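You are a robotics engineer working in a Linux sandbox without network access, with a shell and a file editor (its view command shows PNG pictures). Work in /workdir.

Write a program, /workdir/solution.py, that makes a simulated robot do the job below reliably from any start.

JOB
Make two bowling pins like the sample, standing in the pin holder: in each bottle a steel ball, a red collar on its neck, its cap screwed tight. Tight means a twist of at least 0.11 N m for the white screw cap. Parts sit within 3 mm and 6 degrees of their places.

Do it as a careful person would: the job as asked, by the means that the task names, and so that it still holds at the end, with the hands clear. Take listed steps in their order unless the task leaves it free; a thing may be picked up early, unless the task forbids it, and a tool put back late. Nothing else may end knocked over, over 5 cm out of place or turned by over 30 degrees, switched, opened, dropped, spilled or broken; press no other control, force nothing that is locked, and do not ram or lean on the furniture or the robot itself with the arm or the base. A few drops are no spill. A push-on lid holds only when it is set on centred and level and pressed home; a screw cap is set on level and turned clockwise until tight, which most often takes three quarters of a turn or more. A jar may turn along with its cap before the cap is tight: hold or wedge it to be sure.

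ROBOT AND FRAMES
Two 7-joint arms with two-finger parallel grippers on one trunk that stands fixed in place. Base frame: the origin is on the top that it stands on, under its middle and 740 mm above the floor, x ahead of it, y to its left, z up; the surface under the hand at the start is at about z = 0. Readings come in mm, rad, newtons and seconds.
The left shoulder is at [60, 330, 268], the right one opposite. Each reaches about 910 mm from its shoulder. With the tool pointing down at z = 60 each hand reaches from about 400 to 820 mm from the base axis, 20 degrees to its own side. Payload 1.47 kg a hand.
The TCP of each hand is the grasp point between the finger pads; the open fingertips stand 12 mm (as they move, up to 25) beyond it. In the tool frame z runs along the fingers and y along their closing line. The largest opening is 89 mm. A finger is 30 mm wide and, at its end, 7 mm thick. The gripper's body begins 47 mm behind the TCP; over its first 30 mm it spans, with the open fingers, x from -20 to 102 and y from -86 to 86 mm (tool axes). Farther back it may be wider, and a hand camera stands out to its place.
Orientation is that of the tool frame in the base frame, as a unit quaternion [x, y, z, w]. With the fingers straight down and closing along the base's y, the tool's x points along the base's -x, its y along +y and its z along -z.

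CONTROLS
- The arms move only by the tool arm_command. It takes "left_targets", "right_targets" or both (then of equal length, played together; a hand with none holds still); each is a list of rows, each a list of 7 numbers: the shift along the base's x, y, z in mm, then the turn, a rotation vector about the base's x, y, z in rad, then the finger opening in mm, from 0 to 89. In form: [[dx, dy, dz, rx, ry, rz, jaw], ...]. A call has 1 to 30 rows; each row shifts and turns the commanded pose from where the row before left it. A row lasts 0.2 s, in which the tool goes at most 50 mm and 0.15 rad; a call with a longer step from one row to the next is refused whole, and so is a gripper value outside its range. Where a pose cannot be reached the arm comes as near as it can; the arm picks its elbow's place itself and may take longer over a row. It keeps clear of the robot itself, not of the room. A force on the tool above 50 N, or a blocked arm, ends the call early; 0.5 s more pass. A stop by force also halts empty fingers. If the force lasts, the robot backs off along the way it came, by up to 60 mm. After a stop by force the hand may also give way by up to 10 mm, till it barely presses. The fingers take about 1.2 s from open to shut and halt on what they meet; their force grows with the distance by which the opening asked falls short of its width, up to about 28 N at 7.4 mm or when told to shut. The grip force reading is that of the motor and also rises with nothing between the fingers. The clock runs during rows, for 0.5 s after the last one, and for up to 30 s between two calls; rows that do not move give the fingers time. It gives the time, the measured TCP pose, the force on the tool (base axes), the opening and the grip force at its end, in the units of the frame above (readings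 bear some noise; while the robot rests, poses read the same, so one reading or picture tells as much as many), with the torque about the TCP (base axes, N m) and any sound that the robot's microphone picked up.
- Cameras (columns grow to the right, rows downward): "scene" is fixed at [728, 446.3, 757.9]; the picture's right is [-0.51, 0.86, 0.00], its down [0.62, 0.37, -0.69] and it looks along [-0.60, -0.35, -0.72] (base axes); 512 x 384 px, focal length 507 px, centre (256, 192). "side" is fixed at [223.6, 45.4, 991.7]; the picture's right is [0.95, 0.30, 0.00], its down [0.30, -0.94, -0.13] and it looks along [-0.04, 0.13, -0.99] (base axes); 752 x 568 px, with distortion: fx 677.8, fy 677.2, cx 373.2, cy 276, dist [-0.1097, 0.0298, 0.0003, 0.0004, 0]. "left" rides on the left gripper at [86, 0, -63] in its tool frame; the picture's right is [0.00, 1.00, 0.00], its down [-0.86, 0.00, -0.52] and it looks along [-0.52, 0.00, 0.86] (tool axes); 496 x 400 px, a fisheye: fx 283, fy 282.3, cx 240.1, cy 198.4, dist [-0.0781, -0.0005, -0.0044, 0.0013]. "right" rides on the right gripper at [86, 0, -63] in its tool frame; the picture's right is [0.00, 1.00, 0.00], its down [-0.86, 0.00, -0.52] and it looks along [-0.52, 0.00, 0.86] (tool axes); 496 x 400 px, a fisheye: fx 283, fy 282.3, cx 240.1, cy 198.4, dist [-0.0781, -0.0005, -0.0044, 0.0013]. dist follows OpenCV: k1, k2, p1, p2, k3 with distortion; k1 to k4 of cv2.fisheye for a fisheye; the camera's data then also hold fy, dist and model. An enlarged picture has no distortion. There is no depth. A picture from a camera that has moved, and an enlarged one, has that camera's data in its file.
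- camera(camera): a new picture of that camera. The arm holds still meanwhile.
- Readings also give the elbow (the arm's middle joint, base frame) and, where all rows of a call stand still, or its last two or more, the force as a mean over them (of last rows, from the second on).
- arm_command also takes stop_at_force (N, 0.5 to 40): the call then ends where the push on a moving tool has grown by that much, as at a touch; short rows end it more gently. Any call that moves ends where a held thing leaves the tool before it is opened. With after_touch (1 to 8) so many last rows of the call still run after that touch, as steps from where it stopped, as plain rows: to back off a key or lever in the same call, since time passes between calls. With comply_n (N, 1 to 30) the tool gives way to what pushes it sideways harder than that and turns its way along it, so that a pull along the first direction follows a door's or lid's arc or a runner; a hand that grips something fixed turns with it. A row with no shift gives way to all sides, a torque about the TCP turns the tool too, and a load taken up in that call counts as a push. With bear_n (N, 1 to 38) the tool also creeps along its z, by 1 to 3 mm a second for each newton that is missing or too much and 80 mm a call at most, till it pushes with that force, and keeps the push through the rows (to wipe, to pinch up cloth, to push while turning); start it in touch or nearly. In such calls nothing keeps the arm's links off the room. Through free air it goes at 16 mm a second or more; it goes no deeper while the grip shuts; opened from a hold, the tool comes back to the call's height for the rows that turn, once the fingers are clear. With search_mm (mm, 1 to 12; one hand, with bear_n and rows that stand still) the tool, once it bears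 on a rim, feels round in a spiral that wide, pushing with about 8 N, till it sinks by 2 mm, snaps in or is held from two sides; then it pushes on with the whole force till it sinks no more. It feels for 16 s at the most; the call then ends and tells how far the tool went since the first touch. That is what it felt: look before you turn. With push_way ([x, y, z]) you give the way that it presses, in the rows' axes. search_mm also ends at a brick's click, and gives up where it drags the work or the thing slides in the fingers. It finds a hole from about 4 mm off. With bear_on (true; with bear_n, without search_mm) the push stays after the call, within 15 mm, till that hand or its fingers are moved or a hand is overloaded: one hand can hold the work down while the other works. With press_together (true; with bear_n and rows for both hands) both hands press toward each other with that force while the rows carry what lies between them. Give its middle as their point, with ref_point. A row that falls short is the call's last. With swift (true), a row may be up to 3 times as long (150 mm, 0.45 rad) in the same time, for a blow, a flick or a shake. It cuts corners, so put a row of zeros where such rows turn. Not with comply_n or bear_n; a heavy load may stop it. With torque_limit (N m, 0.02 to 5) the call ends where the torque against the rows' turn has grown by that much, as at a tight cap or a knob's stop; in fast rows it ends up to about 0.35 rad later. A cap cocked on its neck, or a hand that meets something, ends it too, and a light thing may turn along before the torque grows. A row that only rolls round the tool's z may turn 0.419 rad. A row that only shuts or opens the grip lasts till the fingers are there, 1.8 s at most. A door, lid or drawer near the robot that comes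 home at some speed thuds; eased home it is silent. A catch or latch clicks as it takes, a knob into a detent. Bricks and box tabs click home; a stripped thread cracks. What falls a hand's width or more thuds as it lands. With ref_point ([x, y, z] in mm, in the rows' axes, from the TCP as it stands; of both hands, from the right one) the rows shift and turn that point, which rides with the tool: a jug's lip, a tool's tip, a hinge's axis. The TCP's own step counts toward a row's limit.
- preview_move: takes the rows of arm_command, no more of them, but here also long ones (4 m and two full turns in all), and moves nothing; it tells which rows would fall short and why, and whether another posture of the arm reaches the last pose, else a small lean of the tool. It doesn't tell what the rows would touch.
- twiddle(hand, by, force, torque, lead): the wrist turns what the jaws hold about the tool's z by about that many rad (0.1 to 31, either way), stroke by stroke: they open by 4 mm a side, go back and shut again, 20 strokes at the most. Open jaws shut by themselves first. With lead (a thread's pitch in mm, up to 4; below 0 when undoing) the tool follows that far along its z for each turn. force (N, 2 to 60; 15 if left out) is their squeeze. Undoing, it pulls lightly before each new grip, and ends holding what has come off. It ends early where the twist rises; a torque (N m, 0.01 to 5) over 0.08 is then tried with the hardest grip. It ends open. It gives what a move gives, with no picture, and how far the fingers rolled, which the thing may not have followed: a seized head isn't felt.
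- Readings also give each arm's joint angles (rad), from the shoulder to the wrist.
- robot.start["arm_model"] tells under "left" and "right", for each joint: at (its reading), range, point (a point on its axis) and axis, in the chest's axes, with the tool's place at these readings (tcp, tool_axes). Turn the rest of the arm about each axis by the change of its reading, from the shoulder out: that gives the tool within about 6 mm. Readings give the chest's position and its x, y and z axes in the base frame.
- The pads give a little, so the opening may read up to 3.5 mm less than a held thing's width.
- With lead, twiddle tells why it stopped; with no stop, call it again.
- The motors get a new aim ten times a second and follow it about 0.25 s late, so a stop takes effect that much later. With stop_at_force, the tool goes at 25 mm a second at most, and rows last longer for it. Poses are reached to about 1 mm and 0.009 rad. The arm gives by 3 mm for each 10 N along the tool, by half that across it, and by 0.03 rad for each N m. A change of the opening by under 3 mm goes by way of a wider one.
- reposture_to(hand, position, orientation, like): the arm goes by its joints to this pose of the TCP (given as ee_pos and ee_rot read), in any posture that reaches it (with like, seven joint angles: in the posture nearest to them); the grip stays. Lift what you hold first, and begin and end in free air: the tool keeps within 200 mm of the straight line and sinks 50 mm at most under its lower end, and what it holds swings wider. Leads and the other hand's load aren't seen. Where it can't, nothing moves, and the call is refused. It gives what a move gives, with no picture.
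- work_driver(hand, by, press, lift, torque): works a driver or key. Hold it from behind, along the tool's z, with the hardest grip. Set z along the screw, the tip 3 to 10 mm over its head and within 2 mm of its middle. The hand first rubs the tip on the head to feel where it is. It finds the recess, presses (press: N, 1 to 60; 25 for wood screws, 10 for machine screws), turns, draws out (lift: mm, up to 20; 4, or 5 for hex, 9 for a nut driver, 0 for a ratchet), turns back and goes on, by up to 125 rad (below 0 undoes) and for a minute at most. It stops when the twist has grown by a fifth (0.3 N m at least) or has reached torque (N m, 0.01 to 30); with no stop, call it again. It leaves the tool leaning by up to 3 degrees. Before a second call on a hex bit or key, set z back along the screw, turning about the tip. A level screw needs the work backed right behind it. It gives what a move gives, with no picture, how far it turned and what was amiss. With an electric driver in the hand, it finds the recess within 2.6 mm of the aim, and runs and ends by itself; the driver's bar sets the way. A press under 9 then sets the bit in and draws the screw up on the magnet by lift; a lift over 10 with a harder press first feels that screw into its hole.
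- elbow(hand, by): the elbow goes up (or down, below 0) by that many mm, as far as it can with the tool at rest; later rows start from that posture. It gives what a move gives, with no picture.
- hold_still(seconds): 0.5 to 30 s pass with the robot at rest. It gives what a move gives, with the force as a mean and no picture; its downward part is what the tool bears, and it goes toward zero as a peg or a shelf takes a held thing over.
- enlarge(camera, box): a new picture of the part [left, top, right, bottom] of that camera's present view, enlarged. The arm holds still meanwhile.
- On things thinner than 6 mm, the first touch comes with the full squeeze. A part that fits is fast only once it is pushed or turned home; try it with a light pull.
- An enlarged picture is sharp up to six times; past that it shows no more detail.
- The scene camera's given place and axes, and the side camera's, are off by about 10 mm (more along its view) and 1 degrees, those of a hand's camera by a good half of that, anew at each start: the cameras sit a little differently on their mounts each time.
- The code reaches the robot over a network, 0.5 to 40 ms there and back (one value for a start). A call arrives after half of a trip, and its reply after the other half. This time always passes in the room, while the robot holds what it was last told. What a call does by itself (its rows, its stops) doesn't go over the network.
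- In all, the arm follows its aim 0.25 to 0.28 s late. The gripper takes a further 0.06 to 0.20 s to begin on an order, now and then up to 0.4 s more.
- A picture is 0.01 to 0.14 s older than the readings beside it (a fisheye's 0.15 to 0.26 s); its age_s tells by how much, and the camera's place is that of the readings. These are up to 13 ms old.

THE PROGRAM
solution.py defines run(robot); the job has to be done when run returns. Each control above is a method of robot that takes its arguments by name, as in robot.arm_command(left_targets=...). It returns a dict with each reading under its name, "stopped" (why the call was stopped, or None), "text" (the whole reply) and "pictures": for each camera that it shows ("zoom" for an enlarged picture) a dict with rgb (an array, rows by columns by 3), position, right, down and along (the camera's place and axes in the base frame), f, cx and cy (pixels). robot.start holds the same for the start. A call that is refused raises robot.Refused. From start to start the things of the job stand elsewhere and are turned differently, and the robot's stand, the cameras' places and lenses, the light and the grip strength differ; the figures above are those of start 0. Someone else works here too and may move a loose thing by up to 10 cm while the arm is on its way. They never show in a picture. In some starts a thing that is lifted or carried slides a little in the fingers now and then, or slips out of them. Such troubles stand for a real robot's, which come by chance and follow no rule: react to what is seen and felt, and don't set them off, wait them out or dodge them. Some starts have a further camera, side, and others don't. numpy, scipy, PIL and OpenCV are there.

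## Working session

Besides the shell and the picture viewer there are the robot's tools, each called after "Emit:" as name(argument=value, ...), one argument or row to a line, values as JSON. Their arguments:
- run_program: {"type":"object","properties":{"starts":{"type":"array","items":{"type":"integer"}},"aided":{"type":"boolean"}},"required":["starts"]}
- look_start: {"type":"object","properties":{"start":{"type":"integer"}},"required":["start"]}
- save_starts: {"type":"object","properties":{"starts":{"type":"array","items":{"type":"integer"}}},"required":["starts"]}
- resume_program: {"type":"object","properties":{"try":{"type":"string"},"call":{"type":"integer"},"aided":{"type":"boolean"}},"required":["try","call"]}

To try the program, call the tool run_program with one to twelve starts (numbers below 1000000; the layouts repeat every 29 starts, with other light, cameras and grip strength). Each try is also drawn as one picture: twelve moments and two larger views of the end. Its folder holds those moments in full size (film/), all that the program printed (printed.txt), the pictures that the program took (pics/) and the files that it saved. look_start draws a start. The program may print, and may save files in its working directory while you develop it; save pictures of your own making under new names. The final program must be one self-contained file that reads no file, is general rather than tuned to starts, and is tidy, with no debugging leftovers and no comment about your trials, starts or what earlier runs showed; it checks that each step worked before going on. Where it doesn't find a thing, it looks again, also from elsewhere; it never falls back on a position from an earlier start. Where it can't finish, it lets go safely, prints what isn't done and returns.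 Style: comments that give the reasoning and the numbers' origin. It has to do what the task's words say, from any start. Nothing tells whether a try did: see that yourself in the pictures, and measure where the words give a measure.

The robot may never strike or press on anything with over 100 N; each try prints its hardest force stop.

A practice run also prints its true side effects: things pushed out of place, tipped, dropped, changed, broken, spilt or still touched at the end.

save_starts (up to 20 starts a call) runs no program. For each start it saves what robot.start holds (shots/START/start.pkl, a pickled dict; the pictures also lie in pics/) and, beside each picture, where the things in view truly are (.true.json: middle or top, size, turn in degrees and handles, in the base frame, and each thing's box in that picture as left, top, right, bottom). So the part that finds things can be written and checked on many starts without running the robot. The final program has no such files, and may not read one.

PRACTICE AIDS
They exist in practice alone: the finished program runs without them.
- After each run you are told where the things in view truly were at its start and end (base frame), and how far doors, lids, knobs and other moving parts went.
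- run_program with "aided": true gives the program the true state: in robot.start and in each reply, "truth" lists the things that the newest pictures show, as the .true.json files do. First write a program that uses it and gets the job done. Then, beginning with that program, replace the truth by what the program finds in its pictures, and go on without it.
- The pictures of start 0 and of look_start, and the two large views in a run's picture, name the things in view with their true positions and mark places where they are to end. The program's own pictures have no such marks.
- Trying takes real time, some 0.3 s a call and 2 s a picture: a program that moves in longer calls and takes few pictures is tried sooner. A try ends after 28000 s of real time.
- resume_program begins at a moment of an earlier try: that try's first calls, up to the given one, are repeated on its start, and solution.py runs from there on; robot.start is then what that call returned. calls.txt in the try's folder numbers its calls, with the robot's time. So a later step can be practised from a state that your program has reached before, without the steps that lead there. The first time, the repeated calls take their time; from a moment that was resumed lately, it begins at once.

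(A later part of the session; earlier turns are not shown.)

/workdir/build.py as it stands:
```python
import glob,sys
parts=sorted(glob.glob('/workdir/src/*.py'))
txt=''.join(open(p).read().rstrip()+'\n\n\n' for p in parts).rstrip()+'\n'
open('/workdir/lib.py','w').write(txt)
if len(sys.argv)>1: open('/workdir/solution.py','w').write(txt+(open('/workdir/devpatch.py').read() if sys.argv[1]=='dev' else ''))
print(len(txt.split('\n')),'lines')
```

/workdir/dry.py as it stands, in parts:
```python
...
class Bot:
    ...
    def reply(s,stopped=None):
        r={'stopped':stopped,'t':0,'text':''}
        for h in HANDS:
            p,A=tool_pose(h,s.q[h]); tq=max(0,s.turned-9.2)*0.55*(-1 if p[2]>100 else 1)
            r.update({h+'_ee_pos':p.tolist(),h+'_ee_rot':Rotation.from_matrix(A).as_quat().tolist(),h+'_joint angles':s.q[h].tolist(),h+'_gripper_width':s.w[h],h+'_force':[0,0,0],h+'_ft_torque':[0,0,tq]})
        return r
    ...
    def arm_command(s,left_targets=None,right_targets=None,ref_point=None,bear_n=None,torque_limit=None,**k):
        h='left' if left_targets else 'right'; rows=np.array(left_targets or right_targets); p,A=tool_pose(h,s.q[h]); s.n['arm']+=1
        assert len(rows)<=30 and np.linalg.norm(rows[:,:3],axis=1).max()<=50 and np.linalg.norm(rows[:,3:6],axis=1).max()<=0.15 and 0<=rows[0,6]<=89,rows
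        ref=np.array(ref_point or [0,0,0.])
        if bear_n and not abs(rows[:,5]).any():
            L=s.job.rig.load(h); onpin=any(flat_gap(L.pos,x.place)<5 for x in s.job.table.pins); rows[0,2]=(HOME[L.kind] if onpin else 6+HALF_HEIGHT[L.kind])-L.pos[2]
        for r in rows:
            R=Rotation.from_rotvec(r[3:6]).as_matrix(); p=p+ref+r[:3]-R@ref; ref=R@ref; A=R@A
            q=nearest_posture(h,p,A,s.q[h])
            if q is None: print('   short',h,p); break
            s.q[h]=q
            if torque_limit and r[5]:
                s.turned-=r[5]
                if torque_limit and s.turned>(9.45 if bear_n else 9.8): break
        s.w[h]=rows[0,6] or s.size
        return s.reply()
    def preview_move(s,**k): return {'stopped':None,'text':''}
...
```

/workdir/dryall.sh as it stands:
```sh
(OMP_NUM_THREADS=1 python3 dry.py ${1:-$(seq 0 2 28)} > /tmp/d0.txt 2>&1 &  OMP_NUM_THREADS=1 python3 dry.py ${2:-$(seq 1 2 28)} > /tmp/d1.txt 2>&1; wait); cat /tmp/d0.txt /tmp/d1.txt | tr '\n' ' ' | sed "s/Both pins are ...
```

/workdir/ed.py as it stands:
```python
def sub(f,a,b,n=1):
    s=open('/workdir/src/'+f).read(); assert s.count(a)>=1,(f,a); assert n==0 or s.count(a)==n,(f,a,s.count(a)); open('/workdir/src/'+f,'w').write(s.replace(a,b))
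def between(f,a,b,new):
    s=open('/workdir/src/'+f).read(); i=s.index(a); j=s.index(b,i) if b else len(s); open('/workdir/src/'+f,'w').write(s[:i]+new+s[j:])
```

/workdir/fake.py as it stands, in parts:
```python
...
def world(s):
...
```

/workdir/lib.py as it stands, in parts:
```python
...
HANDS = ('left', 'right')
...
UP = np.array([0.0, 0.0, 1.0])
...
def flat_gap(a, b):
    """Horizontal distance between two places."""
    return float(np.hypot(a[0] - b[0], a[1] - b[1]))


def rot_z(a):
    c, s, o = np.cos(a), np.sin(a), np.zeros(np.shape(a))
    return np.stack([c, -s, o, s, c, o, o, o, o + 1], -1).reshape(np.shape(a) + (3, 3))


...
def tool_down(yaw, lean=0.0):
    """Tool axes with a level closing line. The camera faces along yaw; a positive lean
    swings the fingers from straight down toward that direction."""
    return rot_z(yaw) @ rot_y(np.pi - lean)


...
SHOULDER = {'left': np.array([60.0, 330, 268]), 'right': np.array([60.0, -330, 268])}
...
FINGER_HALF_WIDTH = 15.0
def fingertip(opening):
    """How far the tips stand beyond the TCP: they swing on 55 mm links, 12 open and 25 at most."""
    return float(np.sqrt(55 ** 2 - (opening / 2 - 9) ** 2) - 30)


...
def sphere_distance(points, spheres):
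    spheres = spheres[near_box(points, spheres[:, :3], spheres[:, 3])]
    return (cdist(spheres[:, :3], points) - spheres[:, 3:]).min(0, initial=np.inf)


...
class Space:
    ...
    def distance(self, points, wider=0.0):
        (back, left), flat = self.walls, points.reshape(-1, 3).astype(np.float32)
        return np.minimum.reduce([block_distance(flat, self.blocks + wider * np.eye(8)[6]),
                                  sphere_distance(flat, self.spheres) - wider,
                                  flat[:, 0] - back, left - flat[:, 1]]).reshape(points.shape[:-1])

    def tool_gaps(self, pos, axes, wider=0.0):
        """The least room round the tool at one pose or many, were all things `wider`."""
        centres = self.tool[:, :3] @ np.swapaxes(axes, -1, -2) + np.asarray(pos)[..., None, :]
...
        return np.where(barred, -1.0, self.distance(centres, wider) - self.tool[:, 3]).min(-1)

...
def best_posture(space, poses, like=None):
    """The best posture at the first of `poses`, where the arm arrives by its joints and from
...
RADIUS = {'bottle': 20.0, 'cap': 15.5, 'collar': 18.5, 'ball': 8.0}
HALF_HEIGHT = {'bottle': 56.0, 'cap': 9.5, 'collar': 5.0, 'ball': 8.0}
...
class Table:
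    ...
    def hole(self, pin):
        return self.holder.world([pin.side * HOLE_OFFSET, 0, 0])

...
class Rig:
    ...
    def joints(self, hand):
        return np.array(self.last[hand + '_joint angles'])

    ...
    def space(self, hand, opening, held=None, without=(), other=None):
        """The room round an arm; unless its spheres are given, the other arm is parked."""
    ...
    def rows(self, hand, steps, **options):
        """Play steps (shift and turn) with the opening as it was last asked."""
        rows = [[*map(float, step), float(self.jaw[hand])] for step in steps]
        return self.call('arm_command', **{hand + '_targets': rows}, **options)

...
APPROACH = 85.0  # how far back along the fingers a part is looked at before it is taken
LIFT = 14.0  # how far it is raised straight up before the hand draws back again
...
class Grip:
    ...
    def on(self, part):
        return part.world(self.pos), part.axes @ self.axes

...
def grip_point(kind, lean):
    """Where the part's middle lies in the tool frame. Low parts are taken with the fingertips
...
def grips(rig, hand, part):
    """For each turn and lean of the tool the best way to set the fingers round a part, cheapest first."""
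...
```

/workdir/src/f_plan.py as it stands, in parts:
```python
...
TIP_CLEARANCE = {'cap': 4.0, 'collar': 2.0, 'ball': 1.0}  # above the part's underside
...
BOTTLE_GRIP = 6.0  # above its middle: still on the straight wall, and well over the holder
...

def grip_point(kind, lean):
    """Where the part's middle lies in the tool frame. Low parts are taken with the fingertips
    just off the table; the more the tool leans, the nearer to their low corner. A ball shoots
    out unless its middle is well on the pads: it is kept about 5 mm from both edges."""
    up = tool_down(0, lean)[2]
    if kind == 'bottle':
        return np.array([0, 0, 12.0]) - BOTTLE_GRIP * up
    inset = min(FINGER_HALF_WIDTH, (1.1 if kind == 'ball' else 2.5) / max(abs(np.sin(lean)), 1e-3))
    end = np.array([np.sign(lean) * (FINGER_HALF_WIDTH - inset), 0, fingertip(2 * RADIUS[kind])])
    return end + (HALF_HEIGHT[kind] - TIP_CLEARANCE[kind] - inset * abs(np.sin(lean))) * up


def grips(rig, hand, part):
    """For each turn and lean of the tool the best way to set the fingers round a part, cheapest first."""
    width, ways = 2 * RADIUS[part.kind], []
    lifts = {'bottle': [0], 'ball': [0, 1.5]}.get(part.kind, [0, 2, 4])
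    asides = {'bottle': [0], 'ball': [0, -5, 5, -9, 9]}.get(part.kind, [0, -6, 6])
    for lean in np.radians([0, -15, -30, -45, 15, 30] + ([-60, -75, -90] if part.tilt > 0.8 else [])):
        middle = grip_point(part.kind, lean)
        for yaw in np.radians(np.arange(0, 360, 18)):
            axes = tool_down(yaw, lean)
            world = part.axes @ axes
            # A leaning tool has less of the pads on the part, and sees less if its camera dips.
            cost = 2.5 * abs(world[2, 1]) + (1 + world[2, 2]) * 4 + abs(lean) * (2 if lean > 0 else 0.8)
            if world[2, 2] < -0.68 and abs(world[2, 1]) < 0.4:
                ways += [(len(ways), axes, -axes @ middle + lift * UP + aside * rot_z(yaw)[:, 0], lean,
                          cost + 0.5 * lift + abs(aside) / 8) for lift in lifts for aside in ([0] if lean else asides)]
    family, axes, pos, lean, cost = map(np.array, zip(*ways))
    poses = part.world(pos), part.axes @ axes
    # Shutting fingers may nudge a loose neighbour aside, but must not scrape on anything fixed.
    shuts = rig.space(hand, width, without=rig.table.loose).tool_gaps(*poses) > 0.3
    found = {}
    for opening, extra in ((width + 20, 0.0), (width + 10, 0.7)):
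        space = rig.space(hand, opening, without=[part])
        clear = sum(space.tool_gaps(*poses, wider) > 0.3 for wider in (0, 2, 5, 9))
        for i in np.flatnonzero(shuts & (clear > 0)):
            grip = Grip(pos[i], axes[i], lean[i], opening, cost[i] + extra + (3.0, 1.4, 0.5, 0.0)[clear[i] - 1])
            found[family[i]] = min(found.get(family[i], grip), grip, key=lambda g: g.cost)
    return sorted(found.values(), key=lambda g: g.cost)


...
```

```bash
cd /workdir && python3 - <<'E'
s=open('dry.py').read()
s=s.replace("if bear_n and not abs(rows[:,5]).any():","if bear_n and not abs(rows[:,5]).any() and s.job.rig.held[h]:")
s=s.replace("*0.55*(-1 if p[2]>100 else 1)","*0.55*(1 if p[2]>100 else -1)")
s=s.replace("""            if torque_limit and r[5]:
                s.turned-=r[5]
                if torque_limit and s.turned>(9.45 if bear_n else 9.8): break
        s.w[h]=rows[0,6] or s.size
        return s.reply()""","""            if ref_point and r[5]:
                s.turned-=r[5]
                if torque_limit and s.turned>9.4: stop='torque'; break
        s.w[h]=rows[-1,6] or s.size
        return s.reply(stop)""")
s=s.replace("ref=np.array(ref_point or [0,0,0.])","ref=np.array(ref_point or [0,0,0.]); stop=None")
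open('dry.py','w').write(s)
E
sed -i 's/cut -c1-2500/cut -c1-1200/' dryall.sh; time bash dryall.sh 2>&1 | tail -8
```

```text
0: ok 45+187 23s 2: ok 44+189 21s 4: ok 50+190 26s 6: ok 47+183 24s 8: ok 50+188 22s 10: ok 45+189 23s 12: ok 56+207 28s 14: ok 47+189 28s 16: ok 45+189 27s 18: ok 49+186 25s 20: ok 50+183 20s 22: ok 50+188 21s 24: ok 45+182 17s 26: ok 48+187 18s 28: ok 54+204 20s 1: ok 46+186 25s 3: ok 46+181 26s 5: ok 48+187 21s 7: ok 45+186 22s 9: ok 47+184 20s 11: Setback: no hand can get at the ball Setback: no hand can get at the ball Setback: no hand can get at the ball Setback: no hand can get at the ball Not done for one pin: put the ball in, put the collar in, put the cap in, tighten the cap 83+106 23s 13: ok 52+185 25s 15: ok 45+182 22s 17: ok 45+184 30s 19: ok 52+183 28s 21: ok 49+190 23s 23: ok 43+188 20s 25: ok 48+185 17s 27: ok 50+188 19s 
real	5m43.252s
user	10m50.436s
sys	0m2.138s
```

```bash
cd /workdir && sed -n '/^class Space/,/^def best_posture/p' src/b_arm.py | head -120; sed -n '/^def best_posture/,/^def /p' src/b_arm.py; grep -n "KEEP_OUT\|ROW_ROOM\|^POST\|GRIPPER_BODY" -A1 src/b_arm.py | head -40
```

```text
class Space:
    """What one arm has to keep clear of: the things on the table, the walls, the post,
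    the other arm and its own base. `tool` holds the spheres of its gripper and load."""

    def __init__(self, hand, tool, blocks, spheres, walls):
        self.hand, self.tool, self.walls = hand, tool, walls
        table_top, post_foot = block((0, 0), 0, half=(3000, 3000)), block((0, 0), 55, 50)
        self.blocks = np.array([table_top, post_foot] + list(blocks))
        self.spheres = np.vstack([POST, spheres])

    def distance(self, points, wider=0.0):
        (back, left), flat = self.walls, points.reshape(-1, 3).astype(np.float32)
        return np.minimum.reduce([block_distance(flat, self.blocks + wider * np.eye(8)[6]),
                                  sphere_distance(flat, self.spheres) - wider,
                                  flat[:, 0] - back, left - flat[:, 1]]).reshape(points.shape[:-1])

    def tool_gaps(self, pos, axes, wider=0.0):
        """The least room round the tool at one pose or many, were all things `wider`."""
        centres = self.tool[:, :3] @ np.swapaxes(axes, -1, -2) + np.asarray(pos)[..., None, :]
        barred = sphere_distance(centres.reshape(-1, 3), KEEP_OUT).reshape(centres.shape[:-1]) < 1.4 * wider + self.tool[:, 3] / 4
        return np.where(barred, -1.0, self.distance(centres, wider) - self.tool[:, 3]).min(-1)

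    def gaps(self, q):
        """For each posture: the least room round the links, round the tool, and within the arm."""
        q = np.atleast_2d(q)
        centres, radii = arm_spheres(self.hand, q)
        moving = LINK_OF > 0
        links = (self.distance(centres[:, moving]) - radii[moving]).min(1)
        pos, axes = tool_pose(self.hand, q)
        tool = self.tool[:, :3] @ axes.transpose(0, 2, 1) + pos[:, None]

        def between(a, ra, b, rb):
            square = (a * a).sum(2)[:, :, None] + (b * b).sum(2)[:, None] - 2 * a @ b.transpose(0, 2, 1)
            return (np.sqrt(abs(square)) - ra[:, None] - rb).min((1, 2))
        base, wrist, upper = LINK_OF <= 2, LINK_OF >= 4, LINK_OF <= 3
        own = np.minimum(between(centres[:, wrist], radii[wrist], centres[:, base], radii[base]),
                         between(tool, self.tool[:, 3], centres[:, upper], radii[upper]))
        return np.stack([links, self.tool_gaps(pos, axes), own], 1)


# Room kept by links, tool and within the arm while it travels by its joints. It covers the
# traced shapes' errors and that the joints do not move quite in step.
TRAVEL_ROOM = np.array([22.0, 18.0, 30.0])
ROW_ROOM = np.array([10.0, 0.0, 20.0])  # the same for short, straight moves
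JOINT_LEVER = np.array([550, 550, 350, 500, 300, 280, 110])  # mm swept per rad, at most


def leg_is_free(space, a, b, room):
    steps = int(np.linalg.norm((b - a) * JOINT_LEVER) / 18) + 2
    q = np.linspace(a, b, steps)
    return all((space.gaps(part) >= room).all() for part in (q[2::4], np.delete(q, np.s_[2::4], 0)) if len(part))


def plan_route(space, start, goal, refused):
    """Postures to pass on the way to the goal: the shortest way through a set of tidy postures,
    with each leg checked only once the search comes to use it. `refused` lists legs to avoid."""
    hand = space.hand
    nodes = [start, goal]
    for end in (start, goal):
        pos, axes = tool_pose(hand, end)
        outward = unit((pos - SHOULDER[hand]) * [1, 1, 0])
        for shift in (70 * UP, 170 * UP, 90 * outward, 110 * (UP + outward), 120 * UP - 90 * outward):
            nodes.append(nearest_posture(hand, pos + shift, axes, end))
    for bearing in np.radians(np.arange(-60, 91, 25)) * (1 if hand == 'left' else -1) + (0 if hand == 'left' else 0.4):
        for reach, height in ((300, 230), (430, 230), (330, 380), (520, 300)):
            nodes += [plain_posture(hand, bearing, reach, height, roll) for roll in {start[6], goal[6]}]
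    nodes = np.array([q for q in nodes if q is not None])
    gaps = space.gaps(nodes)
    usable = (gaps >= TRAVEL_ROOM).all(1)
    usable[:2] = True
    nodes, gaps = nodes[usable], gaps[usable]
    # A leg that begins or ends in a tight spot only must not get tighter.
    room = np.minimum(TRAVEL_ROOM, gaps - 1.5)
    length = cdist(nodes * JOINT_LEVER, nodes * JOINT_LEVER) + 250
    for leg in refused:
        length[np.ix_(*(abs(nodes - end)[:, :6].max(1) < 0.3 for end in leg))] += 5000
    queue, came_from = [(0.0, 0.0, 0, 0)], {}
    for _ in range(400):
        while queue and queue[0][2] in came_from:
            heapq.heappop(queue)
        if not queue:
            break
        _, cost, node, parent = heapq.heappop(queue)
        if node and not leg_is_free(space, nodes[parent], nodes[node], np.minimum(room[parent], room[node])):
            continue
        came_from[node] = parent
        if node == 1:
            route = []
            while node:
                route.insert(0, nodes[node])
                node = came_from[node]
            return route
        for nxt in range(len(nodes)):
            if nxt not in came_from:
                so_far = cost + length[node, nxt]
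                heapq.heappush(queue, (so_far + (nxt != 1) * length[nxt, 1], so_far, nxt, node))
    return None


def awkwardness(q):
    """Cost of a posture: twisted upper arm or forearm, a reversed shoulder, joints near their ends."""
    near_end = np.maximum(0, 0.5 - np.minimum(q - JOINT_LOW, JOINT_HIGH - q)).sum(-1)
    return 0.8 * abs(q[..., 2]) + 0.6 * abs(q[..., 4]) + 2 * np.maximum(0, abs(q[..., 0]) - 1.9) + 2 * near_end


def best_posture(space, poses, like=None):
def best_posture(space, poses, like=None):
    """The best posture at the first of `poses`, where the arm arrives by its joints and from
    where rows reach the others. Gives its cost and the postures at all the poses, or None."""
    hand = space.hand
    q = postures(hand, *poses[0]) if space.tool_gaps(*poses[0]) >= TRAVEL_ROOM[1] else []
    if not len(q):
        return None
    cost = awkwardness(q) + (0 if like is None else 0.12 * abs(q - like).sum(1))
    order = np.argsort(cost)
    order = np.r_[order[:12:3], order[12::max(1, len(order) // 24)]]
    q, cost = q[order], cost[order]
    gaps = space.gaps(q)
    cost = cost + np.maximum(0, 50 - gaps[:, 0]) / 25 + np.maximum(0, 35 - gaps[:, 2]) / 25
    fits = (gaps >= TRAVEL_ROOM).all(1)
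    for i in np.argsort(np.where(fits, cost, np.inf))[:min(4, fits.sum())]:
        found = [q[i]]
        for pose in poses[1:]:
            found.append(nearest_posture(hand, *pose, found[-1]))
            if found[-1] is None or (space.gaps(found[-1]) < ROW_ROOM).any():
                break
        else:
            return float(cost[i]), found
    return None


109:POST = np.vstack([chain((-5, 0, 0, 16), (-145, 0, 800, 16)), [(-8, 0, 65, 36)]]
110-                 + [chain((-110, y, 78, 15), (56, y, 105, 13)) for y in (-15, 15)])
--
112:KEEP_OUT = np.array([(67, 333, z, 77.0) for z in range(62, 240, 25)])
113-# Gripper body, rear box, flange, camera and its boom, in the tool frame.
114:GRIPPER_BODY = np.array(
115-    [(4, y, -70, 25) for y in (-30, -10, 10, 30)] + [(0, y, z, 36) for y in (-18, 18) for z in (-105, -135)]
--
134:    return np.vstack([finger, finger * [1, -1, 1, 1], GRIPPER_BODY])
135-
--
195:        barred = sphere_distance(centres.reshape(-1, 3), KEEP_OUT).reshape(centres.shape[:-1]) < 1.4 * wider + self.tool[:, 3] / 4
196-        return np.where(barred, -1.0, self.distance(centres, wider) - self.tool[:, 3]).min(-1)
--
219:ROW_ROOM = np.array([10.0, 0.0, 20.0])  # the same for short, straight moves
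220-JOINT_LEVER = np.array([550, 550, 350, 500, 300, 280, 110])  # mm swept per rad, at most
--
299:            if found[-1] is None or (space.gaps(found[-1]) < ROW_ROOM).any():
300-                break
```

```bash
cd /workdir && cat > t25.py <<'E'
from fake import *
s=int(sys.argv[1]); t,rig=world(s)
for p in t.pins: p.place=t.hole(p); p.done=1
t.loose=[p for p in t.loose if p.kind!='bottle']
part=min((p for p in t.loose if p.kind==sys.argv[2]),key=lambda p:flat_gap(p.pos,SHOULDER['left']));print(part.pos)
for hand in HANDS:
  for g in grips(rig,hand,part):
    pos,axes=g.on(part); way=[pos-APPROACH*axes[:,2],pos-APPROACH/2*axes[:,2],pos,pos+LIFT*UP]
    sp=rig.space(hand,g.opening,without=[part])
    f=best_posture(sp,[(a,axes) for a in way],rig.joints(hand))
    print(hand,'lean %.0f yaw %.0f open %.0f cost %.1f'%(np.degrees(g.lean),np.degrees(np.arctan2(-axes[0,1],axes[1,1])),g.opening,g.cost),f and round(f[0],1),[best_posture(sp,[(a,axes)]) is not None for a in way])
E
python3 t25.py 11 ball
```

```text
[152. 372.   8.]
```

```bash
cd /workdir && cat > t26.py <<'E'
from fake import *
s=int(sys.argv[1]); t,rig=world(s)
for p in t.pins: p.place=t.hole(p); p.done=1
t.loose=[p for p in t.loose if p.kind!='bottle']
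part=min((p for p in t.loose if p.kind==sys.argv[2]),key=lambda p:flat_gap(p.pos,SHOULDER['left']));print(part.pos,[(x.kind,x.pos.round()) for x in t.slabs])
sp=rig.space('right',26,without=[part])
for lean in (0,15,30,45,-15,-30,-45):
  out=[]
  for yaw in (162,180,198,216):
    yaw=yaw+180*(lean<0)
    axes=tool_down(np.radians(yaw),np.radians(lean)); pos=part.pos-axes@grip_point('ball',np.radians(lean))
    c=sp.tool[:,:3]@axes.T+pos; d=sp.distance(c)-sp.tool[:,3]; k=sphere_distance(c,KEEP_OUT)-sp.tool[:,3]/4
    out.append('%d: %.1f@%s keep %.0f'%(yaw,d.min(),c[d.argmin()].round().astype(int).tolist(),k.min()))
  print(lean,' | '.join(out))
E
python3 t26.py 11 ball
```

```text
[152. 372.   8.] [('board', array([260., 260.,   0.])), ('holder', array([220., 260.,   0.])), ('strip', array([260., 385.,   0.]))]
0 162: -123.1@[167, 388, 19] keep -13 | 180: -117.5@[161, 352, 19] keep -23 | 198: -123.1@[167, 356, 19] keep -29 | 216: -127.2@[171, 362, 19] keep -28
15 162: -119.6@[163, 389, 29] keep -2 | 180: -116.2@[160, 352, 37] keep -6 | 198: -119.6@[163, 355, 29] keep -8 | 216: -124.3@[168, 359, 29] keep -8
30 162: -124.3@[168, 387, 28] keep 2 | 180: -121.2@[167, 352, 35] keep 5 | 198: -124.3@[168, 357, 28] keep 8 | 216: -128.3@[172, 362, 28] keep 7
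45 162: -149.8@[274, 332, 22] keep 4 | 180: -149.8@[280, 372, 22] keep 6 | 198: -149.8@[274, 412, 22] keep 10 | 216: -149.8@[256, 447, 22] keep 8
-15 342: -119.6@[163, 389, 29] keep -19 | 360: -116.2@[160, 392, 37] keep -40 | 378: -119.6@[163, 355, 29] keep -56 | 396: -124.3@[168, 359, 29] keep -53
-30 342: -124.3@[168, 387, 28] keep -11 | 360: -121.2@[167, 392, 35] keep -20 | 378: -124.3@[168, 357, 28] keep -25 | 396: -128.3@[172, 362, 28] keep -24
-45 342: -129.8@[173, 386, 24] keep 4 | 360: -125.7@[174, 392, 31] keep 6 | 378: -129.8@[173, 358, 24] keep 10 | 396: -132.1@[176, 366, 24] keep 8
```

```bash
cd /workdir && sed -i 's/^for p in t.pins: p.place/t.known=True\nfor p in t.pins: p.place/' t25.py t26.py && python3 t26.py 11 ball; python3 t25.py 11 ball
```

```text
[152. 372.   8.] [('board', array([260., 260.,   0.])), ('holder', array([220., 260.,   0.])), ('strip', array([260., 385.,   0.]))]
0 162: -20.2@[152, 372, 201] keep -13 | 180: -22.7@[110, 372, 124] keep -23 | 198: -28.4@[112, 359, 124] keep -29 | 216: -27.4@[118, 347, 124] keep -28
15 162: -7.8@[127, 363, 11] keep -2 | 180: -6.8@[131, 356, 11] keep -6 | 198: -5.0@[134, 366, 135] keep -8 | 216: -4.7@[137, 361, 135] keep -8
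30 162: -6.2@[198, 338, 121] keep 2 | 180: -4.4@[133, 356, 17] keep 5 | 198: -1.4@[158, 357, 6] keep 8 | 216: -3.6@[162, 359, 6] keep 7
45 162: -25.8@[225, 329, 104] keep 4 | 180: -17.8@[280, 372, 22] keep 6 | 198: -14.1@[274, 412, 22] keep 10 | 216: -5.8@[256, 447, 22] keep 8
-15 342: -19.2@[85, 394, 130] keep -19 | 360: -40.2@[82, 372, 130] keep -40 | 378: -54.9@[85, 350, 130] keep -56 | 396: -52.1@[95, 331, 130] keep -53
-30 342: -8.6@[117, 383, 144] keep -11 | 360: -17.1@[115, 372, 144] keep -20 | 378: -21.6@[117, 361, 144] keep -25 | 396: -20.9@[122, 351, 144] keep -24
-45 342: -25.8@[225, 329, 104] keep 4 | 360: -9.6@[210, 324, 79] keep 6 | 378: -1.9@[158, 357, 6] keep 10 | 396: -3.5@[163, 359, 6] keep 8
[152. 372.   8.]
left lean 30 yaw 180 open 36 cost 3.0 None [False, False, False, False]
```

```bash
cd /workdir && cat > t27.py <<'E'
from fake import *
s=int(sys.argv[1]); t,rig=world(s); t.known=True
t.loose=[p for p in t.loose if p.kind!='bottle']
part=min((p for p in t.loose if p.kind==sys.argv[2]),key=lambda p:flat_gap(p.pos,SHOULDER['left']))
for done in (1,0):
 for p in t.pins: p.place=t.hole(p); p.done=done
 for hand in HANDS:
  sp=rig.space(hand,26,without=[part]); sh=rig.space(hand,16,without=t.loose); out=[]
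  for lean in np.radians((15,22,30,37,45,-15,-30,-37,-45,-52)):
   for yaw in np.radians(np.arange(0,360,6)):
    for lift in (0,1,2,3):
      axes=tool_down(yaw,lean); pos=part.pos-axes@grip_point('ball',lean)+lift*UP
      if sp.tool_gaps(pos,axes)>0.3 and sh.tool_gaps(pos,axes)>0.3:
        way=[pos-APPROACH*axes[:,2],pos-APPROACH/2*axes[:,2],pos,pos+LIFT*UP]
        f=best_posture(sp,[(a,axes) for a in way]); out.append('%.0f/%.0f/%d%s'%(np.degrees(lean),np.degrees(yaw),lift,'+' if f else '')); break
  print(done,hand,' '.join(out))
E
python3 t27.py 11 ball
```

```text
1 left 22/168/2 22/174/0 22/180/0 22/186/0 22/192/2 30/174/0 30/180/0 30/186/0 30/192/1 37/192/2
1 right 37/192/2
0 left 22/168/2 22/174/0 22/180/0 22/186/0 22/192/2 30/168/1 30/174/0 30/180/0 30/186/0 30/192/1 37/168/2 37/174/0 37/180/1 37/186/1 37/192/2 -45/0/0 -45/6/0 -45/12/2 -45/348/2 -45/354/0 -52/0/0 -52/6/1+ -52/12/3+ -52/348/3 -52/354/1
0 right 37/192/2 -45/0/0 -45/6/0 -45/12/2 -45/354/3 -52/0/0 -52/6/1 -52/12/3 -52/348/3 -52/354/1
```

```bash
cd /workdir && cat > /tmp/e.py <<'E'
from ed import *
f='f_plan.py'
between(f,"def grip_point(kind, lean):","def grips(",'''def grip_point(kind, lean, lift=0.0):
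    """Where the part's middle lies in the tool frame. Low parts are taken with the fingertips
    just off the table, or `lift` higher; the more the tool leans, the nearer to their low corner."""
    up, sine, side = tool_down(0, lean)[2], abs(np.sin(lean)), np.sign(lean)
    if kind == 'bottle':
        return np.array([0, 0, 12.0]) - BOTTLE_GRIP * up
    tip, height = fingertip(2 * RADIUS[kind]), HALF_HEIGHT[kind] - TIP_CLEARANCE[kind] - lift
    if kind == 'ball':  # it shoots out unless its middle is well on the pads: equally far from both edges
        inset = height / (np.cos(lean) + sine)
        return np.array([side * (FINGER_HALF_WIDTH - inset), 0, tip - inset])
    inset = min(FINGER_HALF_WIDTH, 2.5 / max(sine, 1e-3))
    return np.array([side * (FINGER_HALF_WIDTH - inset), 0, tip]) + (height - inset * sine) * up


''')
sub(f,"""    lifts = {'bottle': [0], 'ball': [0, 1.5]}.get(part.kind, [0, 2, 4])
""","""    lifts = {'bottle': {0: 0}, 'ball': {0: 0, 1.5: 1.5, 3: 5, 4: 8}}.get(part.kind, {0: 0, 2: 1, 4: 2})  # with their costs
""")
sub(f,"""        middle = grip_point(part.kind, lean)
""","")
sub(f,"-axes @ middle + lift * UP + aside * rot_z(yaw)[:, 0], lean,","aside * rot_z(yaw)[:, 0] - axes @ grip_point(part.kind, lean, lift), lean,")
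sub(f,"cost + 0.5 * lift + abs(aside) / 8)","cost + lifts[lift] + abs(aside) / 8)")
E
PYTHONPATH=. python3 /tmp/e.py && python3 build.py dev && python3 t25.py 11 ball;  python3 t25.py 4 ball | head -5; bash dryall.sh "11 12" "4 28"
```

```text
1760 lines
[152. 372.   8.]
left lean 30 yaw 180 open 36 cost 3.0 None [False, False, False, False]
left lean 30 yaw -162 open 26 cost 10.3 None [True, False, False, False]
left lean -45 yaw 18 open 26 cost 10.5 1.9 [True, False, False, False]
left lean 30 yaw -144 open 36 cost 11.0 None [True, True, False, False]
left lean -45 yaw 36 open 36 cost 11.2 2.4 [True, True, False, False]
left lean -45 yaw 54 open 36 cost 12.8 None [True, True, False, False]
left lean -45 yaw 72 open 26 cost 13.5 None [True, True, False, False]
left lean -45 yaw 90 open 26 cost 13.5 None [True, True, False, False]
right lean -45 yaw 18 open 26 cost 10.5 None [False, False, False, False]
right lean -45 yaw 36 open 36 cost 11.2 None [False, False, False, False]
right lean -45 yaw 90 open 26 cost 13.5 None [False, False, False, False]
[201. 239.   8.]
left lean -30 yaw 180 open 36 cost 1.5 None [False, False, False, False]
left lean 30 yaw -0 open 36 cost 2.1 None [False, False, False, False]
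left lean 0 yaw -0 open 36 cost 2.5 None [False, False, False, False]
left lean -15 yaw -0 open 36 cost 3.2 2.5 [True, False, False, False]
11: ok 58+186 28s 12: ok 56+207 27s 4: ok 50+190 26s 28: ok 54+204 27s 
```

Emit:
run_program(
  starts=[11,4,6,2,9,10,13,14],
  aided=true,
)

```text
start 11: the program ran to its end; ended at 641 s after 378 calls; force stops 0; side effects: none; picture: runs/036_start11/film.png
truly, at the start (base frame, mm): empty white bottle middle [297.0, 453.0, 62.0], turned -17.0 degrees; steel ball middle [152.0, 372.0, 8.0], turned 150.0 degrees; red collar middle [343.0, 231.0, 11.0], turned 118.0 degrees; empty white bottle middle [407.0, 147.0, 56.0], turned -24.0 degrees; steel ball middle [112.0, 215.0, 8.0], turned -26.0 degrees; red collar middle [386.0, 412.0, 5.0], turned 20.0 degrees; white screw cap middle [372.0, 56.0, 13.0], turned -56.0 degrees; white screw cap middle [420.0, 319.0, 10.0], turned -43.0 degrees; red t-shirt middle [298.0, 680.0, 22.0]; pin work board middle [260.0, 260.0, 73.0], turned 90.0 degrees; green long-sleeved shirt middle [269.0, -151.0, 26.0]; pin holder middle [220.0, 260.0, 15.0], turned 90.0 degrees
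truly, at the end (base frame, mm): empty white bottle middle [219.0, 304.0, 68.0], turned -61.0 degrees; steel ball middle [219.0, 304.0, 24.0], turned -53.0 degrees; red collar middle [218.0, 219.0, 101.0], turned 113.0 degrees; empty white bottle middle [218.0, 219.0, 68.0], turned 21.0 degrees; steel ball middle [218.0, 219.0, 24.0], turned 94.0 degrees; red collar middle [218.0, 304.0, 101.0], turned -131.0 degrees; white screw cap middle [218.0, 219.0, 118.0], turned 154.0 degrees; white screw cap middle [219.0, 304.0, 118.0], turned 102.0 degrees; red t-shirt middle [298.0, 680.0, 22.0]; green long-sleeved shirt middle [269.0, -151.0, 26.0]
Setback: the right hand did not get hold of the collar
Both pins are made.

start 4: the program ran to its end; ended at 533 s after 321 calls; force stops 0; side effects: none; picture: runs/036_start4/film.png
truly, at the start (base frame, mm): empty white bottle middle [457.0, 204.0, 56.0], turned 149.0 degrees; steel ball middle [201.0, 239.0, 8.0], turned 22.0 degrees; red collar middle [120.0, 233.0, 5.0], turned 141.0 degrees; empty white bottle middle [403.0, -5.0, 62.0], turned 33.0 degrees; steel ball middle [181.0, 121.0, 8.0], turned 163.0 degrees; red collar middle [390.0, 385.0, 11.0], turned 20.0 degrees; white screw cap middle [307.0, -56.0, 16.0], turned -141.0 degrees; white screw cap middle [282.0, 420.0, 13.0], turned -163.0 degrees; pin work board middle [310.0, 160.0, 73.0], turned 90.0 degrees; pin holder middle [270.0, 160.0, 15.0], turned 90.0 degrees; red t-shirt middle [348.0, 580.0, 22.0]; folded t-shirt middle [89.0, 550.0, 31.0], turned 91.0 degrees; green long-sleeved shirt middle [319.0, -251.0, 26.0]; folded t-shirt middle [90.0, 558.0, 10.0], turned 89.0 degrees
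truly, at the end (base frame, mm): empty white bottle middle [272.0, 206.0, 68.0], turned 160.0 degrees; steel ball middle [272.0, 206.0, 24.0], turned 40.0 degrees; red collar middle [273.0, 120.0, 101.0], turned 152.0 degrees; empty white bottle middle [273.0, 120.0, 68.0], turned 32.0 degrees; steel ball middle [273.0, 120.0, 24.0], turned 46.0 degrees; red collar middle [272.0, 207.0, 101.0], turned -23.0 degrees; white screw cap middle [273.0, 120.0, 118.0], turned 64.0 degrees; white screw cap middle [272.0, 206.0, 118.0], turned -11.0 degrees; red t-shirt middle [348.0, 580.0, 22.0]; green long-sleeved shirt middle [319.0, -251.0, 26.0]; folded t-shirt middle [89.0, 550.0, 31.0], turned 91.0 degrees; folded t-shirt middle [90.0, 558.0, 10.0], turned 89.0 degrees
Both pins are made.

start 6: the program ran to its end; ended at 677 s after 409 calls; force stops 0; side effects: none; picture: runs/036_start6/film.png
truly, at the start (base frame, mm): empty white bottle middle [252.0, -44.0, 62.0], turned 141.0 degrees; steel ball middle [296.0, 133.0, 14.0], turned 142.0 degrees; red collar middle [374.0, 256.0, 8.0], turned -143.0 degrees; empty white bottle middle [335.0, 38.0, 62.0], turned 155.0 degrees; steel ball middle [114.0, 13.0, 8.0], turned -159.0 degrees; red collar middle [87.0, 60.0, 5.0], turned 4.0 degrees; white screw cap middle [409.0, 155.0, 10.0], turned -32.0 degrees; white screw cap middle [303.0, 364.0, 15.0], turned -130.0 degrees; red t-shirt middle [298.0, 530.0, 22.0]; pin work board middle [260.0, 110.0, 73.0], turned 90.0 degrees; pin holder middle [220.0, 110.0, 15.0], turned 90.0 degrees; green long-sleeved shirt middle [269.0, -301.0, 26.0]
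truly, at the end (base frame, mm): empty white bottle middle [217.0, 68.0, 68.0], turned 141.0 degrees; steel ball middle [219.0, 154.0, 24.0], turned 127.0 degrees; red collar middle [219.0, 154.0, 101.0], turned 153.0 degrees; empty white bottle middle [219.0, 154.0, 68.0], turned -179.0 degrees; steel ball middle [217.0, 68.0, 24.0], turned -60.0 degrees; red collar middle [217.0, 68.0, 101.0], turned 14.0 degrees; white screw cap middle [217.0, 68.0, 118.0], turned 138.0 degrees; white screw cap middle [219.0, 154.0, 118.0], turned -40.0 degrees; red t-shirt middle [298.0, 530.0, 22.0]; green long-sleeved shirt middle [269.0, -301.0, 26.0]
Setback: the right hand did not get hold of the collar
Setback: the right hand cannot reach that far
Both pins are made.

start 2: the program ran to its end; ended at 516 s after 320 calls; force stops 0; side effects: none; picture: runs/036_start2/film.png
truly, at the start (base frame, mm): empty white bottle middle [454.0, 65.0, 56.0], turned -126.0 degrees; steel ball middle [340.0, 349.0, 14.0], turned 63.0 degrees; red collar middle [454.0, 195.0, 5.0], turned 43.0 degrees; empty white bottle middle [479.0, 144.0, 19.0], turned 88.0 degrees; steel ball middle [271.0, 504.0, 8.0], turned -69.0 degrees; red collar middle [453.0, 315.0, 5.0], turned 167.0 degrees; white screw cap middle [168.0, -16.0, 10.0], turned 125.0 degrees; white screw cap middle [313.0, -28.0, 16.0], turned -54.0 degrees; red t-shirt middle [348.0, 580.0, 22.0]; pin work board middle [310.0, 160.0, 73.0], turned 90.0 degrees; pin holder middle [270.0, 160.0, 15.0], turned 90.0 degrees; folded t-shirt middle [89.0, 550.0, 31.0], turned 91.0 degrees; green long-sleeved shirt middle [319.0, -251.0, 26.0]; folded t-shirt middle [90.0, 558.0, 10.0], turned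 89.0 degrees
truly, at the end (base frame, mm): empty white bottle middle [272.0, 118.0, 68.0], turned -146.0 degrees; steel ball middle [272.0, 118.0, 24.0], turned 49.0 degrees; red collar middle [273.0, 118.0, 101.0], turned 33.0 degrees; empty white bottle middle [269.0, 204.0, 68.0], turned -52.0 degrees; steel ball middle [269.0, 204.0, 24.0], turned -111.0 degrees; red collar middle [269.0, 204.0, 101.0], turned 131.0 degrees; white screw cap middle [269.0, 204.0, 118.0], turned -56.0 degrees; white screw cap middle [272.0, 118.0, 118.0], turned 144.0 degrees; red t-shirt middle [348.0, 580.0, 22.0]; green long-sleeved shirt middle [319.0, -251.0, 26.0]; folded t-shirt middle [89.0, 550.0, 31.0], turned 91.0 degrees; folded t-shirt middle [90.0, 558.0, 10.0], turned 89.0 degrees
Both pins are made.

start 9: the program ran to its end; ended at 577 s after 358 calls; force stops 0; side effects: none; picture: runs/036_start9/film.png
truly, at the start (base frame, mm): empty white bottle middle [417.0, 217.0, 56.0], turned 63.0 degrees; steel ball middle [126.0, 29.0, 8.0], turned -29.0 degrees; red collar middle [363.0, 137.0, 10.0], turned -146.0 degrees; empty white bottle middle [101.0, 173.0, 56.0], turned 66.0 degrees; steel ball middle [273.0, -39.0, 14.0], turned -163.0 degrees; red collar middle [355.0, 367.0, 11.0], turned 130.0 degrees; white screw cap middle [355.0, -49.0, 16.0], turned -5.0 degrees; white screw cap middle [283.0, 43.0, 16.0], turned 148.0 degrees; green long-sleeved shirt middle [269.0, -251.0, 26.0]; pin holder middle [220.0, 160.0, 15.0], turned 90.0 degrees; pin work board middle [260.0, 160.0, 73.0], turned 90.0 degrees; red t-shirt middle [298.0, 580.0, 22.0]
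truly, at the end (base frame, mm): empty white bottle middle [222.0, 205.0, 68.0], turned 93.0 degrees; steel ball middle [222.0, 205.0, 24.0], turned -25.0 degrees; red collar middle [223.0, 119.0, 101.0], turned -115.0 degrees; empty white bottle middle [222.0, 119.0, 68.0], turned 58.0 degrees; steel ball middle [222.0, 119.0, 24.0], turned 32.0 degrees; red collar middle [223.0, 205.0, 101.0], turned 57.0 degrees; white screw cap middle [222.0, 119.0, 118.0], turned -155.0 degrees; white screw cap middle [222.0, 205.0, 118.0], turned -30.0 degrees; red t-shirt middle [298.0, 580.0, 22.0]; green long-sleeved shirt middle [269.0, -251.0, 26.0]
Setback: the right hand did not get hold of the cap
Both pins are made.

start 10: the program ran to its end; ended at 538 s after 324 calls; force stops 0; side effects: none; picture: runs/036_start10/film.png
truly, at the start (base frame, mm): empty white bottle middle [363.0, 123.0, 62.0], turned -108.0 degrees; steel ball middle [287.0, 403.0, 14.0], turned -167.0 degrees; red collar middle [466.0, 295.0, 5.0], turned -169.0 degrees; empty white bottle middle [431.0, 53.0, 56.0], turned 81.0 degrees; steel ball middle [349.0, 284.0, 26.0], turned -65.0 degrees; red collar middle [139.0, 135.0, 5.0], turned -175.0 degrees; white screw cap middle [229.0, 371.0, 16.0], turned 18.0 degrees; white screw cap middle [414.0, 192.0, 15.0], turned 70.0 degrees; red t-shirt middle [348.0, 580.0, 22.0]; pin work board middle [310.0, 160.0, 73.0], turned 90.0 degrees; pin holder middle [270.0, 160.0, 15.0], turned 90.0 degrees; green long-sleeved shirt middle [319.0, -251.0, 26.0]; folded t-shirt middle [89.0, 550.0, 31.0], turned 91.0 degrees; folded t-shirt middle [90.0, 558.0, 10.0], turned 89.0 degrees
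truly, at the end (base frame, mm): empty white bottle middle [271.0, 206.0, 68.0], turned -109.0 degrees; steel ball middle [271.0, 206.0, 24.0], turned 62.0 degrees; red collar middle [270.0, 206.0, 101.0], turned 167.0 degrees; empty white bottle middle [272.0, 119.0, 68.0], turned 58.0 degrees; steel ball middle [272.0, 119.0, 24.0], turned -8.0 degrees; red collar middle [272.0, 120.0, 101.0], turned -169.0 degrees; white screw cap middle [271.0, 206.0, 118.0], turned 114.0 degrees; white screw cap middle [272.0, 119.0, 118.0], turned -12.0 degrees; red t-shirt middle [348.0, 580.0, 22.0]; green long-sleeved shirt middle [319.0, -251.0, 26.0]; folded t-shirt middle [89.0, 550.0, 31.0], turned 91.0 degrees; folded t-shirt middle [90.0, 558.0, 10.0], turned 89.0 degrees
Both pins are made.

start 13: the program ran to its end; ended at 528 s after 326 calls; force stops 0; side effects: none; picture: runs/036_start13/film.png
truly, at the start (base frame, mm): empty white bottle middle [125.0, 244.0, 56.0], turned -2.0 degrees; steel ball middle [180.0, 396.0, 14.0], turned -6.0 degrees; red collar middle [325.0, 261.0, 11.0], turned -86.0 degrees; empty white bottle middle [405.0, 236.0, 56.0], turned -67.0 degrees; steel ball middle [265.0, 391.0, 14.0], turned 143.0 degrees; red collar middle [300.0, 492.0, 5.0], turned 9.0 degrees; white screw cap middle [307.0, -15.0, 16.0], turned 66.0 degrees; white screw cap middle [108.0, 56.0, 10.0], turned -124.0 degrees; folded t-shirt middle [39.0, 600.0, 31.0], turned 91.0 degrees; folded t-shirt middle [39.0, 608.0, 10.0], turned 89.0 degrees; pin work board middle [260.0, 210.0, 73.0], turned 90.0 degrees; pin holder middle [220.0, 210.0, 15.0], turned 90.0 degrees; green long-sleeved shirt middle [269.0, -201.0,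 26.0]; red t-shirt middle [298.0, 630.0, 22.0]
truly, at the end (base frame, mm): empty white bottle middle [219.0, 254.0, 68.0], turned 12.0 degrees; steel ball middle [219.0, 254.0, 24.0], turned 2.0 degrees; red collar middle [219.0, 169.0, 101.0], turned -90.0 degrees; empty white bottle middle [220.0, 168.0, 68.0], turned -85.0 degrees; steel ball middle [220.0, 168.0, 24.0], turned 179.0 degrees; red collar middle [220.0, 254.0, 101.0], turned -80.0 degrees; white screw cap middle [220.0, 168.0, 118.0], turned -93.0 degrees; white screw cap middle [219.0, 254.0, 118.0], turned 54.0 degrees; red t-shirt middle [298.0, 630.0, 22.0]; green long-sleeved shirt middle [269.0, -201.0, 26.0]
Both pins are made.

start 14: the program ran to its end; ended at 545 s after 334 calls; force stops 0; side effects: none; picture: runs/036_start14/film.png
truly, at the start (base frame, mm): empty white bottle middle [374.0, 332.0, 62.0], turned -148.0 degrees; steel ball middle [159.0, 452.0, 8.0], turned -56.0 degrees; red collar middle [275.0, 536.0, 5.0], turned -40.0 degrees; empty white bottle middle [135.0, 155.0, 56.0], turned -85.0 degrees; steel ball middle [165.0, 497.0, 8.0], turned -79.0 degrees; red collar middle [449.0, 358.0, 5.0], turned -78.0 degrees; white screw cap middle [400.0, 187.0, 16.0], turned -103.0 degrees; white screw cap middle [399.0, 249.0, 16.0], turned -141.0 degrees; pin work board middle [310.0, 260.0, 73.0], turned 90.0 degrees; pin holder middle [270.0, 260.0, 15.0], turned 90.0 degrees; green long-sleeved shirt middle [319.0, -151.0, 26.0]; red t-shirt middle [348.0, 680.0, 22.0]
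truly, at the end (base frame, mm): empty white bottle middle [270.0, 304.0, 68.0], turned -172.0 degrees; steel ball middle [272.0, 217.0, 24.0], turned 12.0 degrees; red collar middle [269.0, 304.0, 101.0], turned -131.0 degrees; empty white bottle middle [272.0, 217.0, 68.0], turned -95.0 degrees; steel ball middle [270.0, 304.0, 24.0], turned -93.0 degrees; red collar middle [273.0, 217.0, 101.0], turned -102.0 degrees; white screw cap middle [272.0, 217.0, 118.0], turned 113.0 degrees; white screw cap middle [270.0, 304.0, 118.0], turned 47.0 degrees; red t-shirt middle [348.0, 680.0, 22.0]; green long-sleeved shirt middle [319.0, -151.0, 26.0]; folded t-shirt middle [89.0, 650.0, 31.0], turned 91.0 degrees; folded t-shirt middle [90.0, 658.0, 10.0], turned 89.0 degrees
Both pins are made.
```

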